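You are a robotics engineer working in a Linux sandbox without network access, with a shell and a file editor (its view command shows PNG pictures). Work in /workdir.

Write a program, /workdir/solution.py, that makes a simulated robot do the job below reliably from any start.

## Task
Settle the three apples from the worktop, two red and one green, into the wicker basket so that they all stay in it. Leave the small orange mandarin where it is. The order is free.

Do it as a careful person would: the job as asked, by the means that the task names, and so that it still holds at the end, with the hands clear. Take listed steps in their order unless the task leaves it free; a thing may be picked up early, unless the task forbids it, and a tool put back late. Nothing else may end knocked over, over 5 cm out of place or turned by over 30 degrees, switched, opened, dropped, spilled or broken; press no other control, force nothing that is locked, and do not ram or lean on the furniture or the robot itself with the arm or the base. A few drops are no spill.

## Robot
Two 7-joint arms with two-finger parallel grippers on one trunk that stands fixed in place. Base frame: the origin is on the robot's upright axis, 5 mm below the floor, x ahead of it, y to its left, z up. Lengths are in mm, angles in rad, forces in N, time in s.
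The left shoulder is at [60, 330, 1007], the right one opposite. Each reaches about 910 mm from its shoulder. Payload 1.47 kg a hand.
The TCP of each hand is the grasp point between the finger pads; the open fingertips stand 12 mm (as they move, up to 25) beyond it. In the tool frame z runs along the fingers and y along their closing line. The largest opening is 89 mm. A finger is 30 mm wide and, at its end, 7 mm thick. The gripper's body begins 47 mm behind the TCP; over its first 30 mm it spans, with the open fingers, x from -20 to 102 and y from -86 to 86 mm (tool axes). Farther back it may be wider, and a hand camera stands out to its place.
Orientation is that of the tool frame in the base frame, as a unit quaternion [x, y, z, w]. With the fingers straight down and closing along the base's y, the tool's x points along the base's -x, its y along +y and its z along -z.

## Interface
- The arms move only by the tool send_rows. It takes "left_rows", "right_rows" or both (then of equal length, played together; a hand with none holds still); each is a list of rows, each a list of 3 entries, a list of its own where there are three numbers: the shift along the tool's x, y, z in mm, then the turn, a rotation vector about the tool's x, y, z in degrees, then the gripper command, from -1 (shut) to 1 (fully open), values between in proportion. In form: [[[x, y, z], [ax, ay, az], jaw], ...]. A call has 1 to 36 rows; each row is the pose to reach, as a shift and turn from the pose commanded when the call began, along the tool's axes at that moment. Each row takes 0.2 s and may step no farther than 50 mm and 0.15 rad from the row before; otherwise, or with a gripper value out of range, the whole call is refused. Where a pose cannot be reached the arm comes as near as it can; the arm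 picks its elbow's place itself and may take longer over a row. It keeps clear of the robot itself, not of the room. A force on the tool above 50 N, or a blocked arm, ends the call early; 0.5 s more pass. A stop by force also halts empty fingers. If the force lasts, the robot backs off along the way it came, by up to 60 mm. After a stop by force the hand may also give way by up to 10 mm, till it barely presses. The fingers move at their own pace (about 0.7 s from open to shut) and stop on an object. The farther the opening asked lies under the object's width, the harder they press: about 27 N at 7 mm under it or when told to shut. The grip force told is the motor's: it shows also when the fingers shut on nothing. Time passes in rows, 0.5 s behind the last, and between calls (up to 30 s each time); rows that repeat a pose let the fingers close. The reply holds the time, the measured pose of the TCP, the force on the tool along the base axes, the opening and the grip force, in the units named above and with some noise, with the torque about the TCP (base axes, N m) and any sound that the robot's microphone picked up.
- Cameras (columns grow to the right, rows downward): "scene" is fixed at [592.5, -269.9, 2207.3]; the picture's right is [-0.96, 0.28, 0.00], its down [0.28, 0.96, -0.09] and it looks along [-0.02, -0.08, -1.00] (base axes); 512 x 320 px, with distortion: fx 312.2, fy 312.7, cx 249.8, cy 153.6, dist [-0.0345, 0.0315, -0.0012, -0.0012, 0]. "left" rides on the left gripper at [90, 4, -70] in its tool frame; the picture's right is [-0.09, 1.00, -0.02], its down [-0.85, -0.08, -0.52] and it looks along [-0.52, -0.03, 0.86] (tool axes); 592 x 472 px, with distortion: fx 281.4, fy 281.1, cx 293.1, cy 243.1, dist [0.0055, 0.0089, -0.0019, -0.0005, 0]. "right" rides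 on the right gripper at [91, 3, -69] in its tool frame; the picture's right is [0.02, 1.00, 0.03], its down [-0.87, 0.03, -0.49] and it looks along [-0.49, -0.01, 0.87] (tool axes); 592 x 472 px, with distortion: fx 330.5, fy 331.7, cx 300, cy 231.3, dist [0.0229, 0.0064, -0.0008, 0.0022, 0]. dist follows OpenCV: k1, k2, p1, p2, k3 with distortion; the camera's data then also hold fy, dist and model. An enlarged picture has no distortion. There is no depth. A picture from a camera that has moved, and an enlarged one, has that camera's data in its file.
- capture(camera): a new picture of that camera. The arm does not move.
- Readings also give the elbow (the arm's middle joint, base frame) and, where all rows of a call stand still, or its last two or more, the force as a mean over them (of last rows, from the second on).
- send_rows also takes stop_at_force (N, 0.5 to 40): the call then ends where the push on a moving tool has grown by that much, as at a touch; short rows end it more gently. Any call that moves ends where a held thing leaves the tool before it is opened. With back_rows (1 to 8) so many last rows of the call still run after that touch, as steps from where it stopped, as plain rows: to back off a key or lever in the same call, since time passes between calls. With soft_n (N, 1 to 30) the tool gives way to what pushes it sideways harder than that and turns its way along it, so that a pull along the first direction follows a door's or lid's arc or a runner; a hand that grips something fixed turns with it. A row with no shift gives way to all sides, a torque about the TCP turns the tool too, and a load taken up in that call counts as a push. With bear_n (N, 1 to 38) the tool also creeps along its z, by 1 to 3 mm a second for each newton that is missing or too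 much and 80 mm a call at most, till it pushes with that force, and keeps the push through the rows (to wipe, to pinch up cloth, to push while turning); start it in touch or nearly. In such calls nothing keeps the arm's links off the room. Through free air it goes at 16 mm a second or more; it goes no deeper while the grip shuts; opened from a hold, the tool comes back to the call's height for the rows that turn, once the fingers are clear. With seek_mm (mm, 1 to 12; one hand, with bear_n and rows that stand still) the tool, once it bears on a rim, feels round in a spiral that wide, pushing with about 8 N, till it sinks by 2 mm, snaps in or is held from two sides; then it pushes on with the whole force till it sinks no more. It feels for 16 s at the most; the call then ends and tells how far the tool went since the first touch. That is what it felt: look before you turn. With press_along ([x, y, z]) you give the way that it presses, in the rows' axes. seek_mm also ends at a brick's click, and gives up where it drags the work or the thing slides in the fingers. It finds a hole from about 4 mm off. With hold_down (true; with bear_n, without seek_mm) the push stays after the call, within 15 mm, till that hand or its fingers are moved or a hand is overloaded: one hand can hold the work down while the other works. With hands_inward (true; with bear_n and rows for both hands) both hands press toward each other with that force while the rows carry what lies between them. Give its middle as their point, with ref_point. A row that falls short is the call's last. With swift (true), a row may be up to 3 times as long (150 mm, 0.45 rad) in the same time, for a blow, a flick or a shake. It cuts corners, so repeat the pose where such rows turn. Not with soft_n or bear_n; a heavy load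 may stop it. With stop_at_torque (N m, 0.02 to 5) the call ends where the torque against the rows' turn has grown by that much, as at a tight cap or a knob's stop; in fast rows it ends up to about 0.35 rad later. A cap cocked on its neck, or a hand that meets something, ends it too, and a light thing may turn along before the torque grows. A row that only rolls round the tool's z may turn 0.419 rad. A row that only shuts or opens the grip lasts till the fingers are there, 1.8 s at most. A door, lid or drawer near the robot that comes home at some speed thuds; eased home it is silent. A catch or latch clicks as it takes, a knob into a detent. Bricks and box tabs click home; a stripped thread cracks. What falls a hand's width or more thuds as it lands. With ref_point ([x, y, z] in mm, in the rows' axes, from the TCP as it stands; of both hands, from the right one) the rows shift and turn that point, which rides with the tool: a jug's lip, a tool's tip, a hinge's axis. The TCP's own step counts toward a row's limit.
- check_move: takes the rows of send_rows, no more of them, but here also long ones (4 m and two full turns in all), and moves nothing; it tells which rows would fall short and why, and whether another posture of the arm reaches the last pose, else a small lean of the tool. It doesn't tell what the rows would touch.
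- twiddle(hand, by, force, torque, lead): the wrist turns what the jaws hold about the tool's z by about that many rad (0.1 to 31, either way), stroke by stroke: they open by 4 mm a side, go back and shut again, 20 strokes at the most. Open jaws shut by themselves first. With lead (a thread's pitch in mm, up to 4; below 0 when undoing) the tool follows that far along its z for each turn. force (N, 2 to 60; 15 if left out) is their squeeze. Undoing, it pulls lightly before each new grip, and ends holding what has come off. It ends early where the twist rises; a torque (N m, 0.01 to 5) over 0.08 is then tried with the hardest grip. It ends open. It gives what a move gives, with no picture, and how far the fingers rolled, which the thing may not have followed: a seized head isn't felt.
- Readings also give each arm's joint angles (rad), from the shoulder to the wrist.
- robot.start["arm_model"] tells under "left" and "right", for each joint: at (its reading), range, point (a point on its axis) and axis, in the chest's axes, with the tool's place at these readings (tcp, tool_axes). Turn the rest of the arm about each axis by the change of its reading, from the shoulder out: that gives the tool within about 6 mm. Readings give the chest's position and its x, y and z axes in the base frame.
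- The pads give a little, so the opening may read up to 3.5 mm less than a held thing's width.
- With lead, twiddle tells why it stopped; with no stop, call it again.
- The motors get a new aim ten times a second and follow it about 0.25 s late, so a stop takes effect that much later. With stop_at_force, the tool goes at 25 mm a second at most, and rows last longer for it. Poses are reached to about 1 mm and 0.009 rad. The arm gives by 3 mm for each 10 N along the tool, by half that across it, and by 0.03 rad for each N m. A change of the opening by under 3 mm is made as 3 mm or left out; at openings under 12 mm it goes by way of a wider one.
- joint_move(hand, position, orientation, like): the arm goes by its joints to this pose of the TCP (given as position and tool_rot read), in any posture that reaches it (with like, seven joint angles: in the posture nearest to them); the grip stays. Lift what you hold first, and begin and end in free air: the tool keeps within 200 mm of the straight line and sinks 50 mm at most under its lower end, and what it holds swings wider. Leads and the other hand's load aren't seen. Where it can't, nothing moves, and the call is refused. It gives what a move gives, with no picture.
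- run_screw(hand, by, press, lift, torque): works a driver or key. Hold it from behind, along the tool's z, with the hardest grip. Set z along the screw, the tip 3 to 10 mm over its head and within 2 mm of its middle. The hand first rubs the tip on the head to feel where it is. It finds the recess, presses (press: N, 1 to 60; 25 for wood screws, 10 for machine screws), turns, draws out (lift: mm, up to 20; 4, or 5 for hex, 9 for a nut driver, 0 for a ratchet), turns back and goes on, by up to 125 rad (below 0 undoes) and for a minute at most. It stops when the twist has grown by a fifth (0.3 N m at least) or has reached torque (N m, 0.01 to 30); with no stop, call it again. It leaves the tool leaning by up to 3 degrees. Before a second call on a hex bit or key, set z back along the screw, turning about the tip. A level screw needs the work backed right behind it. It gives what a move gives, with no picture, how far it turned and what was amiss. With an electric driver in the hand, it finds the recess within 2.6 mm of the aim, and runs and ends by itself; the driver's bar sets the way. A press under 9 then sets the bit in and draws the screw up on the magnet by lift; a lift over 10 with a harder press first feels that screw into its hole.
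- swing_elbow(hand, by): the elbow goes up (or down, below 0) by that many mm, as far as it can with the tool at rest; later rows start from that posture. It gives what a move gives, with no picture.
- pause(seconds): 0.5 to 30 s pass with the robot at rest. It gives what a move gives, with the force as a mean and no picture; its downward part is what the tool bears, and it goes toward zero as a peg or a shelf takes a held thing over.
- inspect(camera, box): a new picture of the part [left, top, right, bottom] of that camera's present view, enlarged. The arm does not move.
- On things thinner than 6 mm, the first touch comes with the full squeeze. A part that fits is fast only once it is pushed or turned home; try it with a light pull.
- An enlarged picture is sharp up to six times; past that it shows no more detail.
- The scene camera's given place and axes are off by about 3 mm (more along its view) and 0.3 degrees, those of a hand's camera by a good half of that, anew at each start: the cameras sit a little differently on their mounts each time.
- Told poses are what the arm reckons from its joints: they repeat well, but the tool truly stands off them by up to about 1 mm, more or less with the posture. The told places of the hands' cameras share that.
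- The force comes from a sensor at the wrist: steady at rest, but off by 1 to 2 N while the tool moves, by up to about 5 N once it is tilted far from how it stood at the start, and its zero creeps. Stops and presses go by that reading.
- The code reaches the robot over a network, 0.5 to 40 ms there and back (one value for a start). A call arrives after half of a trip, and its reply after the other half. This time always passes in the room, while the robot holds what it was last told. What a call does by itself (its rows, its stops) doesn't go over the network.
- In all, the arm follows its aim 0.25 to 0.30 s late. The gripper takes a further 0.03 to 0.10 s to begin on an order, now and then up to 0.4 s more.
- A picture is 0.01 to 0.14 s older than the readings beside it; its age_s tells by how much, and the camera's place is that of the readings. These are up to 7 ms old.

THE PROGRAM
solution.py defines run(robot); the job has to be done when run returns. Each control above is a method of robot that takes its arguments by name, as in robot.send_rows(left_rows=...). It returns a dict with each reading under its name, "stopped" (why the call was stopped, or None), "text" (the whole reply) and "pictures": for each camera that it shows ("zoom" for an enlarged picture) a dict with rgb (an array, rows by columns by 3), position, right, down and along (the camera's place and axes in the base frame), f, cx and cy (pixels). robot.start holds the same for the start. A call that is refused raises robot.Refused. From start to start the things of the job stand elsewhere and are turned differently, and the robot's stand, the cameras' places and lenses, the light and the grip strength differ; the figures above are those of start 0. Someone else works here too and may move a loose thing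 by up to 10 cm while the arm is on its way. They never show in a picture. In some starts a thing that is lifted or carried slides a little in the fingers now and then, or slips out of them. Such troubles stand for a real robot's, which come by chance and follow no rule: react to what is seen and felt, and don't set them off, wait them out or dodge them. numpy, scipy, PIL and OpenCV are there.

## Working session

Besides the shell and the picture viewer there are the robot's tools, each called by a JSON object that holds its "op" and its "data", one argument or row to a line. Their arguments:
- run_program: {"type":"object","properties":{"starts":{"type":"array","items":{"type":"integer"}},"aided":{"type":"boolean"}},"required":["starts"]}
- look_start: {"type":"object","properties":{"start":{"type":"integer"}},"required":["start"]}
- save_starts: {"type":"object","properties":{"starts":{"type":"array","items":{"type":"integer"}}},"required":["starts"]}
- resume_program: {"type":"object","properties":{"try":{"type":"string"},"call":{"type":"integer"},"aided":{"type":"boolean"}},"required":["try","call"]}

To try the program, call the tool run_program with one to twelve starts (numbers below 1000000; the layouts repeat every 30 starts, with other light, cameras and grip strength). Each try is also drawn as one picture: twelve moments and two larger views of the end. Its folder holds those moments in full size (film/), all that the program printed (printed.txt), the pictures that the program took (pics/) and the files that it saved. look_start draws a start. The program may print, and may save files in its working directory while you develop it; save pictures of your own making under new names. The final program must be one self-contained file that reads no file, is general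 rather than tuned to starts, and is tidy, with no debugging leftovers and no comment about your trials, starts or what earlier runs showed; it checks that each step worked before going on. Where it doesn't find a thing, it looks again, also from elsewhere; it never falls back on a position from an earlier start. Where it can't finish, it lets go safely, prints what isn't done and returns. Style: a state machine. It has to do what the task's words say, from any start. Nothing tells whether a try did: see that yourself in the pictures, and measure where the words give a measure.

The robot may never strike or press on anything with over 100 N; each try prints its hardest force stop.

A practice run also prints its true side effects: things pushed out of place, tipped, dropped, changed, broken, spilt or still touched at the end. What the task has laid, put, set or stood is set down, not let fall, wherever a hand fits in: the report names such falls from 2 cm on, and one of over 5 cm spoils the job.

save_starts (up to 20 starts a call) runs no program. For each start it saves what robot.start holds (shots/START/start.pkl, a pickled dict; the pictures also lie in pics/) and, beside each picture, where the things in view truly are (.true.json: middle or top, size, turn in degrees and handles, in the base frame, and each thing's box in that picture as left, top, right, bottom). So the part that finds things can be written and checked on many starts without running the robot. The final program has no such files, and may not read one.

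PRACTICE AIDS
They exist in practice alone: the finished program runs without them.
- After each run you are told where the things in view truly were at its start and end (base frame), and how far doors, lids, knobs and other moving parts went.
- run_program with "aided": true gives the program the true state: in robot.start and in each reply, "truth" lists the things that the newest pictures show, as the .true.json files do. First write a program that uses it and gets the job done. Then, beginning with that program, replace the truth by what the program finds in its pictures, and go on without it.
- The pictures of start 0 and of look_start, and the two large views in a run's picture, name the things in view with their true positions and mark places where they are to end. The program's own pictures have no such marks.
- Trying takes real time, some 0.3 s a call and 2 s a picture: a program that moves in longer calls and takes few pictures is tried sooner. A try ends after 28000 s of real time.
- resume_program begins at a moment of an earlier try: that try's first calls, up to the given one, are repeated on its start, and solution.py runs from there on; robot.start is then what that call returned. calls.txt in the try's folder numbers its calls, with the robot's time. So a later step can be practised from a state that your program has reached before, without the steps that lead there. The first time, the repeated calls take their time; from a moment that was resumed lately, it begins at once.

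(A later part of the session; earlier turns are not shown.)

```bash
cd /workdir/dev && ls -la && cat p0_head.py p1_things.py p2_see.py
```

```text
total 176
drwxr-xr-x 2 agent agent  4096 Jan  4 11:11 .
drwxr-xr-x 7 agent agent  4096 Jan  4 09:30 ..
-rw-r--r-- 1 agent agent  4273 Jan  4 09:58 aided.py
-rw-r--r-- 1 agent agent  1909 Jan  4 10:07 cs.py
-rw-r--r-- 1 agent agent   795 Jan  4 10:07 dat.py
-rw-r--r-- 1 agent agent  1868 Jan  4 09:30 ex1.py
-rw-r--r-- 1 agent agent  1789 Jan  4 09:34 ex2.py
-rw-r--r-- 1 agent agent  1333 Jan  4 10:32 ex3.py
-rw-r--r-- 1 agent agent   182 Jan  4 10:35 ex4.py
-rw-r--r-- 1 agent agent  2865 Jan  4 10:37 ex5.py
-rw-r--r-- 1 agent agent  1182 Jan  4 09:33 geo.py
-rw-r--r-- 1 agent agent  1714 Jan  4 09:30 lib.py
-rw-r--r-- 1 agent agent   635 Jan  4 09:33 mont.py
-rw-r--r-- 1 agent agent  2189 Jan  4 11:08 p0_head.py
-rw-r--r-- 1 agent agent  4440 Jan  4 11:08 p1_things.py
-rw-r--r-- 1 agent agent 10300 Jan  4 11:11 p2_see.py
-rw-r--r-- 1 agent agent 12865 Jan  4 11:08 p3_plan.py
-rw-r--r-- 1 agent agent  3562 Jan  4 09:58 p4_arm.py
-rw-r--r-- 1 agent agent   809 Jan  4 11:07 pp.py
-rw-r--r-- 1 agent agent 36128 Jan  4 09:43 rim.npy
-rw-r--r-- 1 agent agent  2457 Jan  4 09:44 room.py
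-rw-r--r-- 1 agent agent   699 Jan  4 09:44 rooms.json
-rw-r--r-- 1 agent agent  2428 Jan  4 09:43 t.py
-rw-r--r-- 1 agent agent   848 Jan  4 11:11 t2.py
-rw-r--r-- 1 agent agent   656 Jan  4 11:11 t3.py
-rw-r--r-- 1 agent agent  1321 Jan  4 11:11 tbask.py
-rw-r--r-- 1 agent agent  3291 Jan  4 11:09 tfruit.py
-rw-r--r-- 1 agent agent  1820 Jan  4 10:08 touch.py
-rw-r--r-- 1 agent agent  2174 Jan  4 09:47 tplan.py
"""Set the three apples down in the wicker basket and leave the mandarin alone.

The right arm does the work, guided by its hand camera. The file holds, in this
order: the shapes of things, what is found in pictures, the choice of hand
poses, the arm's moves, and the state machine. Lengths are in mm, base frame.
"""
from collections import Counter
from dataclasses import dataclass, field, replace
from enum import Enum, auto
from itertools import combinations, product

import cv2
import numpy as np
from scipy.optimize import least_squares
from scipy.sparse.csgraph import dijkstra
from scipy.spatial.transform import Rotation

WANTED = Counter(red=2, green=1)
UP = np.array([0.0, 0.0, 1.0])

# Fruit. The radii are those of the outline seen from above at a slant.
RADIUS = {"red": 35.5, "green": 35.5, "orange": 28.0}
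MIDDLE = {"red": 32.0, "green": 32.0, "orange": 22.0}
APPLE_BOUND = 38.0
APPLE_NESTED = 30.0
APPLE_WIDTHS = (55.0, 83.0)

# Kitchen. The usual worktop height only seeds the measurement of the real one.
USUAL_WORKTOP = 910.0
WORK_AREA = ((300.0, 1000.0), (-1000.0, 300.0))
CUPBOARD_FRONT, CUPBOARD_END, CUPBOARD_HEADROOM = 625.0, -345.0, 375.0
DOOR_HEADROOM, DOOR_SWING = 425.0, 0.45
MAT, LOW_CLUTTER, TALL_CLUTTER = 8.0, 55.0, 170.0

# Right arm.
SHOULDER = np.array([60.0, -330.0, 1007.0])
UPPER_ARM, FOREARM, FOREARM_KINK = 297.7, 351.2, 0.2225
WRIST_BEHIND, WRIST_ASIDE = 247.0, 76.0
FULL_OPENING = 88.8
HAND_CAMERA = np.array([90.0, 0.0, -70.0])
CLEAR_SIGHT = np.array([-0.35, 0.0, 0.937])
STAND_OFF = 110.0
CARRY_HEIGHT = 270.0
BASKET_MARGIN = 18.0
MODEL_SLACK = 5.0


def unit(vectors):
    return vectors / np.linalg.norm(vectors, axis=-1, keepdims=True)


def shortfall(value, wanted):
    return np.maximum(0.0, wanted - value)


def ramp(value, zero, one):
    """Goes evenly from 0 to 1 as value goes from zero to one."""
    return np.clip((value - zero) / (one - zero), 0, 1)


def circle(count):
    angles = np.linspace(0, 2 * np.pi, count, endpoint=False)
    return np.c_[np.cos(angles), np.sin(angles)]


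def choices(*ranges):
    """Every combination of the ranges, as one array for each."""
    return np.array(list(product(*ranges)), float).T


# ---------------------------------------------------------------- things

@dataclass
class Sighting:
    """A round outline: the camera's place, the way to its middle and the sine of its half angle."""
    origin: np.ndarray
    bearing: np.ndarray
    spread: float


@dataclass(eq=False)
class Fruit:
    colour: str
    centre: np.ndarray
    sightings: list

    @classmethod
    def located(cls, colour, sightings, worktop):
        """The ball that best explains the sightings; it most likely lies on or just above the worktop."""
        height = worktop + MAT / 2 + MIDDLE[colour]

        def misfit(ball):
            centre, radius = ball[:3], ball[3]
            errors = [np.tanh((centre[2] - height) / 12) * 2.5, (radius - RADIUS[colour]) / 1.2]
            for seen in sightings:
                distance = np.linalg.norm(centre - seen.origin)
                errors += [*(centre - seen.origin - distance * seen.bearing) / (0.008 * distance),
                           (distance * seen.spread - radius) / 0.8]
            return errors

        last = sightings[-1]
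        guess = last.origin + last.bearing * (height - last.origin[2]) / last.bearing[2]
        return cls(colour, least_squares(misfit, [*guess, RADIUS[colour]]).x[:3], sightings)

    def distance(self, point):
        return np.linalg.norm(self.centre - point, axis=-1)


@dataclass
class Basket:
    """A tapered tub with a rounded rim, and a handle loop on one long side."""
    x: float
    y: float
    yaw: float
    rim_z: float
    scale: float = 1.0
    handle_sides: tuple = (1, -1)

    RIM_HEIGHT, FLOOR_HEIGHT, WALL = 143.0, 7.0, 10.0
    RIM_HALF_AXES, RIM_POWER = np.array([166.5, 107.0]), 3.2
    FACES = np.array([[0.0, 1.0], [0.368, 0.93], [0.97, 0.245]])
    FACES_AT_FLOOR, FACES_AT_RIM = np.array([80.0, 90.0, 122.0]), np.array([102.0, 113.0, 155.0])
    HANDLE_MIDDLE, HANDLE_RADIUS = np.array([-76.0, -112.0, 141.0]), 49.0

    @property
    def foot(self):
        return np.array([self.x, self.y, self.rim_z - self.RIM_HEIGHT * self.scale])

    @property
    def floor_z(self):
        return self.foot[2] + self.FLOOR_HEIGHT * self.scale

    @property
    def axes(self):
        cos, sin = np.cos(self.yaw), np.sin(self.yaw)
        return np.array([[cos, sin, 0.0], [-sin, cos, 0.0], UP])

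    def to_base(self, local):
        return self.foot + self.scale * np.asarray(local) @ self.axes

    def to_local(self, points):
        return (points - self.foot) @ self.axes.T / self.scale

    def rim_share(self, local):
        """Below one inside the rim's outline, above one outside it."""
        return np.linalg.norm(local[..., :2] / self.RIM_HALF_AXES, self.RIM_POWER, axis=-1)

    def rim(self):
        """Points along the rim, and the outward direction at each."""
        flat = circle(90) * self.RIM_HALF_AXES
        points = self.to_base(np.c_[flat / self.rim_share(flat)[:, None], np.full(len(flat), self.RIM_HEIGHT)])
        return points, unit(np.cross(np.roll(points, -1, 0) - np.roll(points, 1, 0), UP))

    def handle(self, side):
        """Points along the top of the handle, were it on that side."""
        along, rise = circle(36)[3:16].T * self.HANDLE_RADIUS
        return self.to_base(self.HANDLE_MIDDLE * [side, side, 1] + np.c_[along, 0 * along, rise])

    def beyond_wall(self, local):
        """How far local points lie outward of the wall's inner faces."""
        rise = np.clip((local[..., 2:] - self.FLOOR_HEIGHT) / (self.RIM_HEIGHT - self.FLOOR_HEIGHT), 0, 1)
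        faces = self.FACES_AT_FLOOR + rise * (self.FACES_AT_RIM - self.FACES_AT_FLOOR)
        return (np.abs(local[..., :2]) @ self.FACES.T - faces).max(-1)

    def holds(self, point):
        local = self.to_local(point)
        return self.beyond_wall(local) < 0 and local[2] < self.RIM_HEIGHT

    def distance(self, points):
        """Distance from points to the wall or the handle."""
        local = self.to_local(points)
        half_wall = self.WALL / 2
        above = np.maximum(0, local[..., 2] - self.RIM_HEIGHT)
        gap = np.hypot(self.beyond_wall(local) - half_wall, above) - half_wall
        for side in self.handle_sides:
            off = local - self.HANDLE_MIDDLE * [side, side, 1]
            outside_loop = np.maximum(0, np.hypot(off[..., 0], off[..., 2]) - self.HANDLE_RADIUS)
            gap = np.minimum(gap, np.hypot(outside_loop, off[..., 1]) - self.WALL)
        return gap * self.scale


# ---------------------------------------------------------------- pictures

def white_of(picture):
    """The colour that the camera gives to grey things, such as the worktop."""
    rgb = np.asarray(picture["rgb"], np.float32).reshape(-1, 3)
    brightest = rgb.max(1)
    grey = rgb[(brightest > 80) & (brightest < 250) & (rgb.min(1) > 0.75 * brightest)]
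    return np.median(grey / grey.mean(1, keepdims=True), 0) if len(grey) else np.ones(3, np.float32)


def plan_grid(height, cell):
    """Points that cover the work area at one height."""
    x, y = np.meshgrid(*(np.arange(*span, cell) for span in WORK_AREA), indexing="ij")
    return np.dstack([x, y, np.full_like(x, height)])


def patch_mean(plan, patch):
    """At each cell the mean of plan over the patch round it; 0 where little of the patch is seen."""
    patch = np.float32(patch / patch.sum())
    total, seen = (cv2.filter2D(np.float32(layer), -1, patch, borderType=cv2.BORDER_CONSTANT)
                   for layer in (np.nan_to_num(plan), np.isfinite(plan)))
    return total / np.maximum(seen, 0.6)


def either_side(profiles, width):
    """Along each profile, the means over width samples before and after each sample."""
    sums = np.concatenate([np.repeat(profiles[:, :1], width, 1), profiles, np.repeat(profiles[:, -1:], width, 1)], 1)
    means = np.lib.stride_tricks.sliding_window_view(sums, width, axis=1).mean(-1)
    return means[:, :-width - 1], means[:, width + 1:]


def peaks(score, grid, least, apart, most):
    """The grid points with the best scores, some way apart."""
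    found, score = [], score.copy()
    while len(found) < most and score.max() > least:
        found.append(np.unravel_index(np.argmax(score), score.shape))
        score[np.linalg.norm(grid - grid[found[-1]], axis=-1) < apart] = least
    return found


class View:
    """A picture that is read at points of the room. blind holds spheres that hide what lies behind."""

    def __init__(self, picture, white, blind=np.empty((0, 4))):
        self.origin = np.array(picture["position"], float)
        self.axes = np.array([picture[name] for name in ("right", "down", "along")], float)
        self.lens = [picture[name] for name in ("f", "fy", "cx", "cy")] + list(picture["dist"][:4])
        self.blind = blind
        rgb = cv2.GaussianBlur(np.float32(picture["rgb"] / white), (0, 0), 0.8)
        red, green, blue = cv2.split(np.log(rgb + 12))
        self.tint = np.dstack([1.5 * (red - green), 0.7 * (green - blue), 0.5 * green])
        hue, saturation, value = cv2.split(cv2.cvtColor(rgb, cv2.COLOR_RGB2HSV))
        hue = (hue + 90) % 360 - 90
        vivid = ramp(saturation, 0.3, 0.48) * ramp(value, 15, 30)
        brown = vivid * ramp(hue, 9, 17) * ramp(hue, 48, 40)
        self.colours = {
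            "red": vivid * ramp(hue, -25, -12) * ramp(hue, 21, 13),
            "green": vivid * ramp(hue, 38, 52) * ramp(hue, 105, 90),
            "orange": brown * ramp(value, 90, 130),
            "brown": brown,
            "beige": ramp(hue, 15, 25) * ramp(hue, 60, 48) * ramp(saturation, 0.14, 0.22) * ramp(saturation, 0.6, 0.5),
            "grey": ramp(saturation, 0.22, 0.14) * ramp(value, 60, 85)}

    def read(self, image, points):
        """The values of image where the points appear; NaN where they are out of sight."""
        rays = unit(points.reshape(-1, 3) - self.origin)
        right, down, along = self.axes @ rays.T
        x, y = np.array([right, down]) / np.maximum(along, 0.4)
        fx, fy, cx, cy, k1, k2, p1, p2 = self.lens
        r2 = x * x + y * y
        bulge = 1 + k1 * r2 + k2 * r2 * r2 + 2 * (p1 * y + p2 * x)
        pixels = [cy + fy * (y * bulge + p1 * r2), cx + fx * (x * bulge + p2 * r2)]
        values = np.stack([map_coordinates(layer, pixels, order=1, cval=np.nan) for layer in cv2.split(image)], -1)
        to_blind = self.blind[:, :3] - self.origin
        values[(rays @ to_blind.T > np.sqrt((to_blind ** 2).sum(1) - self.blind[:, 3] ** 2)).any(1)] = np.nan
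        return values.reshape(points.shape[:-1] + image.shape[2:])

    def shows(self, colour, points):
        return self.read(self.colours[colour], points)

    def at_height(self, points, height):
        """Where the lines of sight through the points cross a height."""
        rays = points - self.origin
        return self.origin + rays * (height - self.origin[2]) / rays[..., 2:]

    def sees_past(self, points):
        """True for points behind which the bare worktop or the board is seen."""
        return self.shows("grey", points) + self.shows("brown", points) > 0.5

    def outline(self, colour, centre):
        """The sighting of a ball of that colour near centre, or None if the thing there isn't one."""
        radius, around = RADIUS[colour], circle(48)
        shares = np.arange(0.4, 1.7, 0.02)
        trials = choices(*[np.arange(-0.24, 0.25, 0.04)] * 2, np.arange(0.84, 1.25, 0.02))
        basis = np.c_[around, np.ones(len(around))]
        for _ in range(3):
            bearing = unit(centre - self.origin)
            across = unit(np.cross(bearing, self.axes[1]))
            across = np.array([across, np.cross(bearing, across)])
            points = centre + radius * shares[:, None] * (around @ across)[:, None]
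            tint, match = self.read(self.tint, points), self.shows(colour, points)
            inside, outside = either_side(match, 10)
            edge = np.linalg.norm(np.subtract(*either_side(np.dstack([tint, 0.5 * match]), 4)), axis=-1)
            edge = np.nan_to_num(edge * (0.2 + 0.8 * inside) * (1 - 0.8 * outside))
            index = np.clip(np.rint((basis @ trials - shares[0]) / 0.02), 0, len(shares) - 1).astype(int)
            best = basis @ trials[:, np.argmax(np.take_along_axis(np.tanh(edge / 0.5), index, 1).sum(0))]
            edge *= np.abs(shares - best[:, None]) < 0.13
            reach = shares[np.argmax(edge, 1)]
            on_outline = (edge.max(1) > 0.12) & (np.abs(reach - best) < 0.09)
            if on_outline.mean() < 0.4:
                return None
            fit = np.linalg.lstsq(basis[on_outline], reach[on_outline], rcond=None)[0]
            centre, radius = centre + radius * fit[:2] @ across, radius * fit[2]
        in_sight = np.isfinite(match[:, shares < 1.15]).all(1)
        if in_sight.mean() < 0.45:
            return None
        self.dbg = dict(round=on_outline[in_sight].mean(), fill=match[in_sight][:, shares < 0.88].mean(), size=radius / RADIUS[colour], sight=in_sight.mean(),
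                        rms=np.std((reach - basis @ fit)[on_outline]), out=np.nanmean(match[in_sight][:, (shares > 1.1)&(shares<1.3)]))
        return Sighting(self.origin, unit(centre - self.origin), radius / np.hypot(radius, np.linalg.norm(centre - self.origin)))

    def fruit(self, worktop):
        """All the fruit that the picture shows on the worktop or in the basket."""
        found = []
        for colour, radius in RADIUS.items():
            grid = plan_grid(worktop + MAT / 2 + MIDDLE[colour], 5)
            plan = self.shows(colour, grid)
            away = 5 * np.hypot(*np.mgrid[-12:13, -12:13]) / radius
            score = patch_mean(plan, away < 0.85) - patch_mean(plan, (away > 1.25) & (away < 1.65))
            for peak in peaks(score, grid, 0.25, 1.4 * radius, 10):
                seen = self.outline(colour, grid[peak])
                if seen:
                    fruit = Fruit.located(colour, [seen], worktop); fruit.dbg=dict(self.dbg,score=score[peak])
                    if all(other.distance(fruit.centre) > radius for other in found if other.colour==colour):
                        found.append(fruit)
        return found

    def rim_edge(self, basket, reach):
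        """Points where the brown inside ends near the basket's rim, and the number of places looked at."""
        points, outward = basket.rim()
        offsets = np.arange(-reach - 6, reach + 3, 0.5)
        points = points[:, None] + offsets[:, None] * outward[:, None]
        brown = self.shows("brown", points)
        inside, outside = either_side(self.read(self.tint, points)[..., 2], 5)
        drop = np.nan_to_num((inside - outside) * either_side(brown, 12)[0])
        best = np.argmax(drop * (1 - 0.3 * np.abs(offsets) / reach), 1)
        in_sight = np.isfinite(brown[:, np.abs(offsets + 2) < 8]).all(1)
        return points[np.arange(len(best)), best][in_sight & (drop.max(1) > 0.1)], in_sight.sum()

    def basket_guesses(self, worktop):
        """Baskets that roughly fit the brown patches in the picture."""
        rim_z, yaws = worktop + Basket.RIM_HEIGHT, np.radians(range(0, 180, 12))
        grid = plan_grid(rim_z, 10)
        plan = self.shows("brown", grid)
        cells = np.dstack([*np.mgrid[-220:221:10, -220:221:10], np.zeros((45, 45))])
        shares = [shape.rim_share(cells @ shape.axes.T) for shape in (Basket(0, 0, yaw, 0) for yaw in yaws)]
        scores = np.array([patch_mean(plan, share < 1) - patch_mean(plan, (share > 1) & (share < 1.25)) for share in shares])
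        return [Basket(*grid[peak][:2], yaws[scores.argmax(0)[peak]], rim_z)
                for peak in peaks(scores.max(0), grid, 0.3, 120, 3)]


def fit_basket(views, basket, measured=False):
    """The basket near the given one that fits the rim in the views, or None.

    A measured basket keeps its size and height.
    """
    free = 3 if measured else 5
    names = ("x", "y", "yaw", "rim_z", "scale")[:free]

    def misfit(values):
        trial = replace(basket, **dict(zip(names, values)))
        local = trial.to_local(np.vstack([view.at_height(edge, trial.rim_z) for view, edge in zip(views, edges)]))
        return np.r_[(1 - 1 / trial.rim_share(local)) * np.linalg.norm(local[:, :2], axis=1),
                     (trial.scale - 1) * 30, (trial.foot[2] - USUAL_WORKTOP) / 15]

    for reach in (30, 20, 10, 8):
        edges, looked_at = zip(*(view.rim_edge(basket, reach) for view in views))
        if sum(map(len, edges)) < 12:
            return None
        fit = least_squares(misfit, [getattr(basket, name) for name in names], loss="cauchy",
                            f_scale=reach / 5, x_scale=(1, 1, 0.01, 1, 0.01)[:free])
        basket = replace(basket, **dict(zip(names, fit.x)))
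    on_rim = (np.abs(fit.fun[:-2]) < 3).sum()
    basket.dbg=(on_rim,sum(looked_at))
    return basket
```

```bash
cd /workdir/dev && cat p3_plan.py p4_arm.py
```

```text
# ---------------------------------------------------------------- hand poses

def mirrored(spheres):
    return np.array(sorted({(x, side * y, z, r) for x, y, z, r in spheres for side in (1, -1)}), float)


# The open hand as spheres (x, y, z, radius) in the tool frame.
HAND = mirrored([
    (9, 48, 7, 7), (-9, 48, 7, 7), (8, 50, -8, 8), (-8, 50, -8, 8),         # fingers
    (7, 52, -24, 10), (-7, 52, -24, 10), (0, 55, -38, 14),
    (0, 70, -53, 10), (0, 78, -68, 10), (0, 63, -78, 10),                   # knuckles
    (0, 0, -70, 25), (0, 30, -70, 25), (0, 22, -100, 33), (0, 12, -135, 39),  # body
    (-45, 7, -91, 14), (-45, 7, -109, 14),
    (95, 0, -81, 21), (70, 0, -100, 10), (50, 0, -114, 10),                 # camera
    (0, 0, -172, 43), (0, 0, -215, 43), (0, 0, -252, 43)])                  # last link


@dataclass
class Pose:
    """Place and axes (as columns) of the tool; both may hold many poses at once."""
    place: np.ndarray
    axes: np.ndarray

    def __getitem__(self, index):
        return Pose(self.place[index], self.axes[index])

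    def shifted(self, shift):
        return Pose(self.place + shift, self.axes)

    def backed(self, distance):
        return self.shifted(-np.asarray(distance)[..., None] * self.axes[..., 2])

    def to_base(self, points):
        return self.place[..., None, :] + points @ np.swapaxes(self.axes, -1, -2)

    def turn_to(self, other):
        return Rotation.from_matrix(self.axes.T @ other.axes).as_rotvec()

    def towards(self, other, shares):
        turns = Rotation.from_rotvec(np.outer(shares, self.turn_to(other))).as_matrix()
        return Pose(self.place + np.outer(shares, other.place - self.place), self.axes @ turns)


def hand_pose(place, lean, swing=0.0, roll=0.0):
    """Fingers down and leaning away from the shoulder, camera on the far side.

    swing turns the way of the lean and roll turns the tool about its own z (degrees).
    """
    place = np.asarray(place, float)
    out = place - SHOULDER
    heading = np.degrees(np.arctan2(out[..., 1], out[..., 0])) + swing
    angles = np.stack(np.broadcast_arrays(heading, 180.0 - lean, 180.0 + roll), -1)
    axes = Rotation.from_euler("ZYZ", angles.reshape(-1, 3), degrees=True).as_matrix()
    return Pose(place, axes.reshape(*angles.shape, 3))


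def arm_shape(poses):
    """Wrist point and forearm direction of the arm with its elbow up."""
    along = poses.axes[..., 2]
    forearm = unit((poses.place - SHOULDER) * [1, 1, 0])
    for _ in range(3):
        aside = unit(forearm - (forearm * along).sum(-1, keepdims=True) * along)
        wrist = poses.place - WRIST_BEHIND * along - WRIST_ASIDE * aside
        out = wrist - SHOULDER
        span = np.linalg.norm(out, axis=-1, keepdims=True)
        at_wrist = np.arccos(np.clip((FOREARM ** 2 + span ** 2 - UPPER_ARM ** 2) / (2 * FOREARM * span), -1, 1))
        pitch = np.arcsin(out[..., 2:] / span) - at_wrist - FOREARM_KINK
        forearm = unit(out * [1, 1, 0]) * np.cos(pitch) + UP * np.sin(pitch)
    return wrist, forearm


@dataclass
class Room:
    """What the arm has to keep clear of, and the cost of poses among it."""
    worktop: float
    basket: Basket = None
    fruit: list = field(default_factory=list)

    TOO_COSTLY = 1000.0

    def cupboard_distance(self, points):
        """Distance to the space that the wall cupboard and its door may take up."""
        x, y, height = points[..., 0], points[..., 1], points[..., 2] - self.worktop
        end = max(CUPBOARD_END, self.basket.y + 235) if self.basket else CUPBOARD_END
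        door_front = CUPBOARD_FRONT - DOOR_SWING * np.maximum(0, y - end)
        body = np.hypot(shortfall(x, CUPBOARD_FRONT), shortfall(height, CUPBOARD_HEADROOM))
        door = np.hypot(shortfall(x, door_front), shortfall(height, DOOR_HEADROOM))
        return np.hypot(np.minimum(body, door), shortfall(y, end))

    def thing_distance(self, points):
        gap = self.basket.distance(points) if self.basket else np.full(points.shape[:-1], np.inf)
        for fruit in self.fruit:
            gap = np.minimum(gap, np.linalg.norm(points - fruit.centre, axis=-1) - RADIUS[fruit.colour] - 2)
        return gap

    def cost(self, poses, margin, ground, load=0.0):
        """Zero for easy poses with room to spare, TOO_COSTLY or more for impossible ones.

        load is the radius to keep clear round a held apple.
        """
        hand = poses.to_base(HAND[:, :3])
        wrist, forearm = arm_shape(poses)
        arm = wrist[..., None, :] - np.array([[0], [100], [200], [300]]) * forearm[..., None, :]
        things = (self.thing_distance(hand) - HAND[:, 3]).min(-1)
        things = np.minimum(things, self.thing_distance(wrist) - 65)
        if load:
            things = np.minimum(things, self.thing_distance(poses.place) - load)
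        cupboard = np.minimum((self.cupboard_distance(hand) - HAND[:, 3]).min(-1),
                              self.cupboard_distance(arm).min(-1) - 55)
        over_ground = (hand[..., 2] - HAND[:, 3]).min(-1) - ground
        spare_reach = UPPER_ARM + FOREARM - 6 - np.linalg.norm(wrist - SHOULDER, axis=-1)
        spare_bend = np.degrees(np.arccos((forearm * poses.axes[..., 2]).sum(-1))) - 14
        total = 0.0
        for spare, wanted, weight in ((things + MODEL_SLACK, margin + MODEL_SLACK, 150), (cupboard, 20, 100), (over_ground, 8, 50),
                                      (spare_reach, 15, 20), (spare_bend, 32, 60)):
            total = total + weight * (shortfall(spare, wanted) / wanted) ** 2 + self.TOO_COSTLY * (spare < 0)
        return total

    def travel_cost(self, poses, holding):
        return self.cost(poses, 25, self.worktop + LOW_CLUTTER, holding * APPLE_BOUND)

    def route(self, start, goal, holding):
        """The poses of a short, clear way from start to goal."""
        x, y, height = choices((450, 550), (-100, -250, -400, -550), (140, CARRY_HEIGHT))
        nodes = [start, goal, *hand_pose(np.c_[x, y, self.worktop + height], 28)]
        for end in (start, goal):
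            inward = unit((SHOULDER - end.place) * [1, 1, 0])
            nodes += [end.shifted(60 * UP), end.shifted(140 * UP), end.shifted(100 * inward + 20 * UP)]
        costs = np.zeros((len(nodes), len(nodes)))
        for (i, a), (j, b) in combinations(enumerate(nodes), 2):
            length = np.linalg.norm(b.place - a.place) + 100 * np.linalg.norm(a.turn_to(b))
            between = a.towards(b, np.linspace(0, 1, 3 + int(length / 25)))
            costs[i, j] = 30 + length + self.travel_cost(between, holding).sum()
            if (i, j) == (0, 1) and costs[i, j] < length + 60:
                return [goal]
        following = dijkstra(costs, directed=False, indices=1, return_predecessors=True)[1]
        way = [following[0]]
        while way[-1] != 1:
            way.append(following[way[-1]])
        return [nodes[i] for i in way]

    def viewpoint(self, target, swing=0.0, holding=False):
        """A pose from which the hand camera looks steeply down on target, clear of the fingers."""
        heights = (CARRY_HEIGHT, CARRY_HEIGHT + 20) if holding else (200, 240, 280, 320)
        height, lean, turn = choices(heights, range(30, 71, 5), (swing, swing / 2, 0))
        poses = hand_pose(np.tile(target, (len(lean), 1)), lean, turn)
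        sight = poses.axes @ CLEAR_SIGHT
        camera = poses.axes @ HAND_CAMERA
        distance = (target[2] - self.worktop - height - camera[:, 2]) / sight[:, 2]
        poses = poses.shifted(-distance[:, None] * sight - camera)
        cramped = shortfall(np.linalg.norm((poses.place - SHOULDER)[:, :2], axis=1), 340)
        cost = self.travel_cost(poses, holding) + np.abs(lean - 38) + 0.3 * np.abs(turn - swing) + cramped
        return poses[np.argmin(cost + (0.1 if holding else -0.1) * height)]

    def clutter_cost(self, poses, views):
        """Grows with the low space round hand and wrist that no view shows to be empty."""
        centres = np.concatenate([poses.to_base(HAND[:, :3]), arm_shape(poses)[0][:, None]], 1)
        around = np.array([[1, 0, 0], [-1, 0, 0], [0, 1, 0], [0, -1, 0]]) - 0.3 * UP
        points = centres[:, :, None] + (np.r_[HAND[:, 3], 65] + 10)[:, None, None] * around
        doubtful = ~np.any([view.sees_past(points) for view in views], 0)
        return (doubtful & (points[..., 2] < self.worktop + TALL_CLUTTER)).sum((1, 2)) * 2.0

    def grasp(self, centre, views, present=None, failed=()):
        """The best pose round an apple at centre, or None if the hand can't get there."""
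        lean, swing, roll = choices(range(0, 57, 8), range(-90, 91, 15), range(-90, 91, 30))
        keep = (np.abs(swing - roll) <= 105) & ((lean > 0) | (roll == 0))
        lean, swing, roll = lean[keep], swing[keep], roll[keep]
        poses = hand_pose(np.tile(centre, (len(lean), 1)), lean, swing, roll)
        ground = centre[2] - MIDDLE["red"]
        cost = np.max([self.cost(poses.backed(back), 20, ground) for back in np.linspace(0, STAND_OFF, 5)], 0)
        cost += 0.4 * np.abs(lean - 12) + 0.1 * np.abs(swing) + 0.2 * np.abs(roll)
        cost += self.clutter_cost(poses, views)
        if present is not None:
            cost += 15 * (np.linalg.norm(present.turn_to(poses), axis=1) > 0.1)
        for pose in failed:
            cost += 150 * shortfall(np.linalg.norm(pose.turn_to(poses), axis=1), 0.7)
        return poses[np.argmin(cost)] if cost.min() < self.TOO_COSTLY else None

    def ways_in(self, spots, stem):
        """For each spot in the basket a few ways to it: spot numbers, entry poses, end poses, costs."""
        basket = self.basket
        lean, swing, heading = choices(range(8, 41, 8), (-30, -15, 0, 15), range(-90, 91, 15))
        roll = swing - heading
        ends = hand_pose(np.repeat(spots[:, None], len(lean), 1), lean, swing, roll)
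        tipped = np.degrees(np.arccos(np.clip((ends.axes @ stem)[..., 2], -1, 1)))
        dislike = 0.4 * tipped + 0.03 * np.abs(roll) + 0.1 * np.abs(swing)
        cost = self.cost(ends, BASKET_MARGIN, basket.floor_z, APPLE_NESTED)
        style = np.argsort(cost + dislike, axis=1)[:, :12]
        spot, style = np.repeat(np.arange(len(spots)), style.shape[1]), style.ravel()
        ends, cost, dislike = ends[spot, style], cost[spot, style], dislike[spot, style]

        rise = basket.rim_z + APPLE_BOUND + 25 - spots[0, 2]
        slant = ends.axes[..., 2] / ends.axes[:, 2:, 2] - UP
        across = unit(np.cross(UP, slant))
        entries, costs = [], []
        for slope, extra_lean in ((0.0, 0.0), (0.0, 0.2), (0.5, 0.1), (0.9, 0.0)):
            worst = cost
            for share in np.linspace(0, 1, 6)[1:]:
                turn = Rotation.from_rotvec(share * extra_lean * across).as_matrix()
                entry = Pose(ends.place + share * rise * (UP + slope * slant), turn @ ends.axes)
                load = APPLE_NESTED if share < 0.5 else APPLE_BOUND
                worst = np.maximum(worst, self.cost(entry, BASKET_MARGIN, basket.floor_z, load))
            entries.append(entry)
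            costs.append(worst + 5 * extra_lean)
        entries = Pose(np.array([e.place for e in entries]), np.array([e.axes for e in entries]))
        return spot, entries[np.argmin(costs, 0), np.arange(len(spot))], ends, np.min(costs, 0) + dislike

    def set_down(self, stem, still_to_come, failed=()):
        """Entry and end pose for the held apple that leave room for those still to come, or None.

        stem is the apple's upward direction in the tool frame.
        """
        basket = self.basket
        u, v = choices(range(-84, 85, 14), range(-42, 43, 14))
        spots = basket.to_base(np.c_[u, v, np.full(len(u), basket.FLOOR_HEIGHT)]) + MIDDLE["red"] * UP
        spots = spots[self.thing_distance(spots) > APPLE_BOUND]
        if not len(spots):
            return None
        spot, entries, ends, cost = self.ways_in(spots, stem)
        for place in failed:
            cost += 4 * shortfall(np.linalg.norm((ends.place - place)[:, :2], axis=1), 50)

        # hindrance[s, w]: what an apple lying at spot s adds to the cost of way w.
        low = np.vstack([HAND[HAND[:, 2] > -60], [0, 0, 0, APPLE_NESTED]])
        gaps = np.linalg.norm(ends.to_base(low[:, :3]) - spots[:, None, None], axis=-1) - low[:, 3] - APPLE_BOUND
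        hindrance = 100 * (shortfall(gaps.min(-1), BASKET_MARGIN) / BASKET_MARGIN) ** 2
        hindrance += self.TOO_COSTLY * (gaps[..., -1] < APPLE_BOUND - APPLE_NESTED)
        later = np.zeros(len(spots))
        if still_to_come == 1:
            later = (cost + hindrance).min(1)
        elif still_to_come > 1:
            third = (cost + hindrance[:, None] + hindrance).min(2)
            later = (cost + hindrance + third[:, spot]).min(1)
        pick = np.argmin(cost + np.minimum(later[spot], self.TOO_COSTLY / 2))
        return (entries[pick], ends[pick]) if cost[pick] < self.TOO_COSTLY else None


# ---------------------------------------------------------------- moves

class Arm:
    """Moves of one hand in the base frame, and its latest readings."""
    MOST_ROWS = 36

    def __init__(self, robot, hand):
        self.robot, self.hand = robot, hand
        self.reading = robot.start
        self.jaw = 1.0

    @property
    def pose(self):
        return Pose(np.array(self.reading[f"{self.hand}_position"], float),
                    Rotation.from_quat(self.reading[f"{self.hand}_tool_rot"]).as_matrix())

    @property
    def opening(self):
        return self.reading[f"{self.hand}_width"]

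    @property
    def holding(self):
        return self.jaw < 0 and APPLE_WIDTHS[0] < self.opening < APPLE_WIDTHS[1]

    @property
    def wrist_flipped(self):
        return abs(self.reading[f"{self.hand}_joint angles"][4]) > 1.7

    def is_at(self, pose):
        here = self.pose
        return np.linalg.norm(here.place - pose.place) < 8 and np.linalg.norm(here.turn_to(pose)) < 0.07

    def send(self, rows, **stops):
        self.reading = self.robot.send_rows(**{f"{self.hand}_rows": rows}, **stops)

    def follow(self, way, step=40.0, **stops):
        """Go through the poses of way by rows of at most step mm; True if the hand got to the last."""
        poses, last = [], self.pose
        for goal in way:
            count = max(np.linalg.norm(goal.place - last.place) / step, np.linalg.norm(last.turn_to(goal)) / 0.12)
            strides = np.ones(int(count) + 1)
            if not stops:
                strides = np.r_[0.4, strides, 0.4]
            poses += last.towards(goal, np.cumsum(strides) / strides.sum())
            last = goal
        poses.append(last)
        base = self.pose
        for first in range(0, len(poses), self.MOST_ROWS):
            part = poses[first:first + self.MOST_ROWS]
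            self.send([[((pose.place - base.place) @ base.axes).tolist(),
                        np.degrees(base.turn_to(pose)).tolist(), self.jaw] for pose in part], **stops)
            base = part[-1]
            if self.reading["stopped"] or not self.is_at(base):
                return False
        return True

    def feel_to(self, pose, step=5.0, force=3.0):
        """Go slowly towards pose; True if the hand got there without a touch."""
        return self.follow([pose], step, stop_at_force=force)

    def set_opening(self, width):
        self.jaw = float(np.clip(2 * width / FULL_OPENING - 1, -1, 1))
        self.send([[[0, 0, 0], [0, 0, 0], self.jaw]] * 3)

    def raise_elbow(self):
        """Swing the elbow back up if it has drifted to one side."""
        wrist, forearm = arm_shape(self.pose)
        highest = wrist[2] - FOREARM * np.sin(np.arcsin(forearm[2]) + FOREARM_KINK)
        sunk = highest - self.reading[f"{self.hand}_elbow"][2]
        if sunk > 25:
            try:
                self.reading = self.robot.swing_elbow(hand=self.hand, by=float(sunk))
            except self.robot.Refused as refusal:
                print(f"The elbow stays where it is: {refusal}")

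    def reposture(self, pose):
        """Go to pose by the joints, with the elbow up and the wrist unflipped."""
        self.reading = self.robot.joint_move(
            hand=self.hand, position=pose.place.tolist(), like=[0, -0.7, 0, 2.0, 0, 1.4, 0],
            orientation=Rotation.from_matrix(pose.axes).as_quat().tolist())

    def wait(self, seconds):
        self.reading = self.robot.pause(seconds=seconds)

    def picture(self, camera):
        return self.robot.capture(camera=camera)["pictures"][camera]
```

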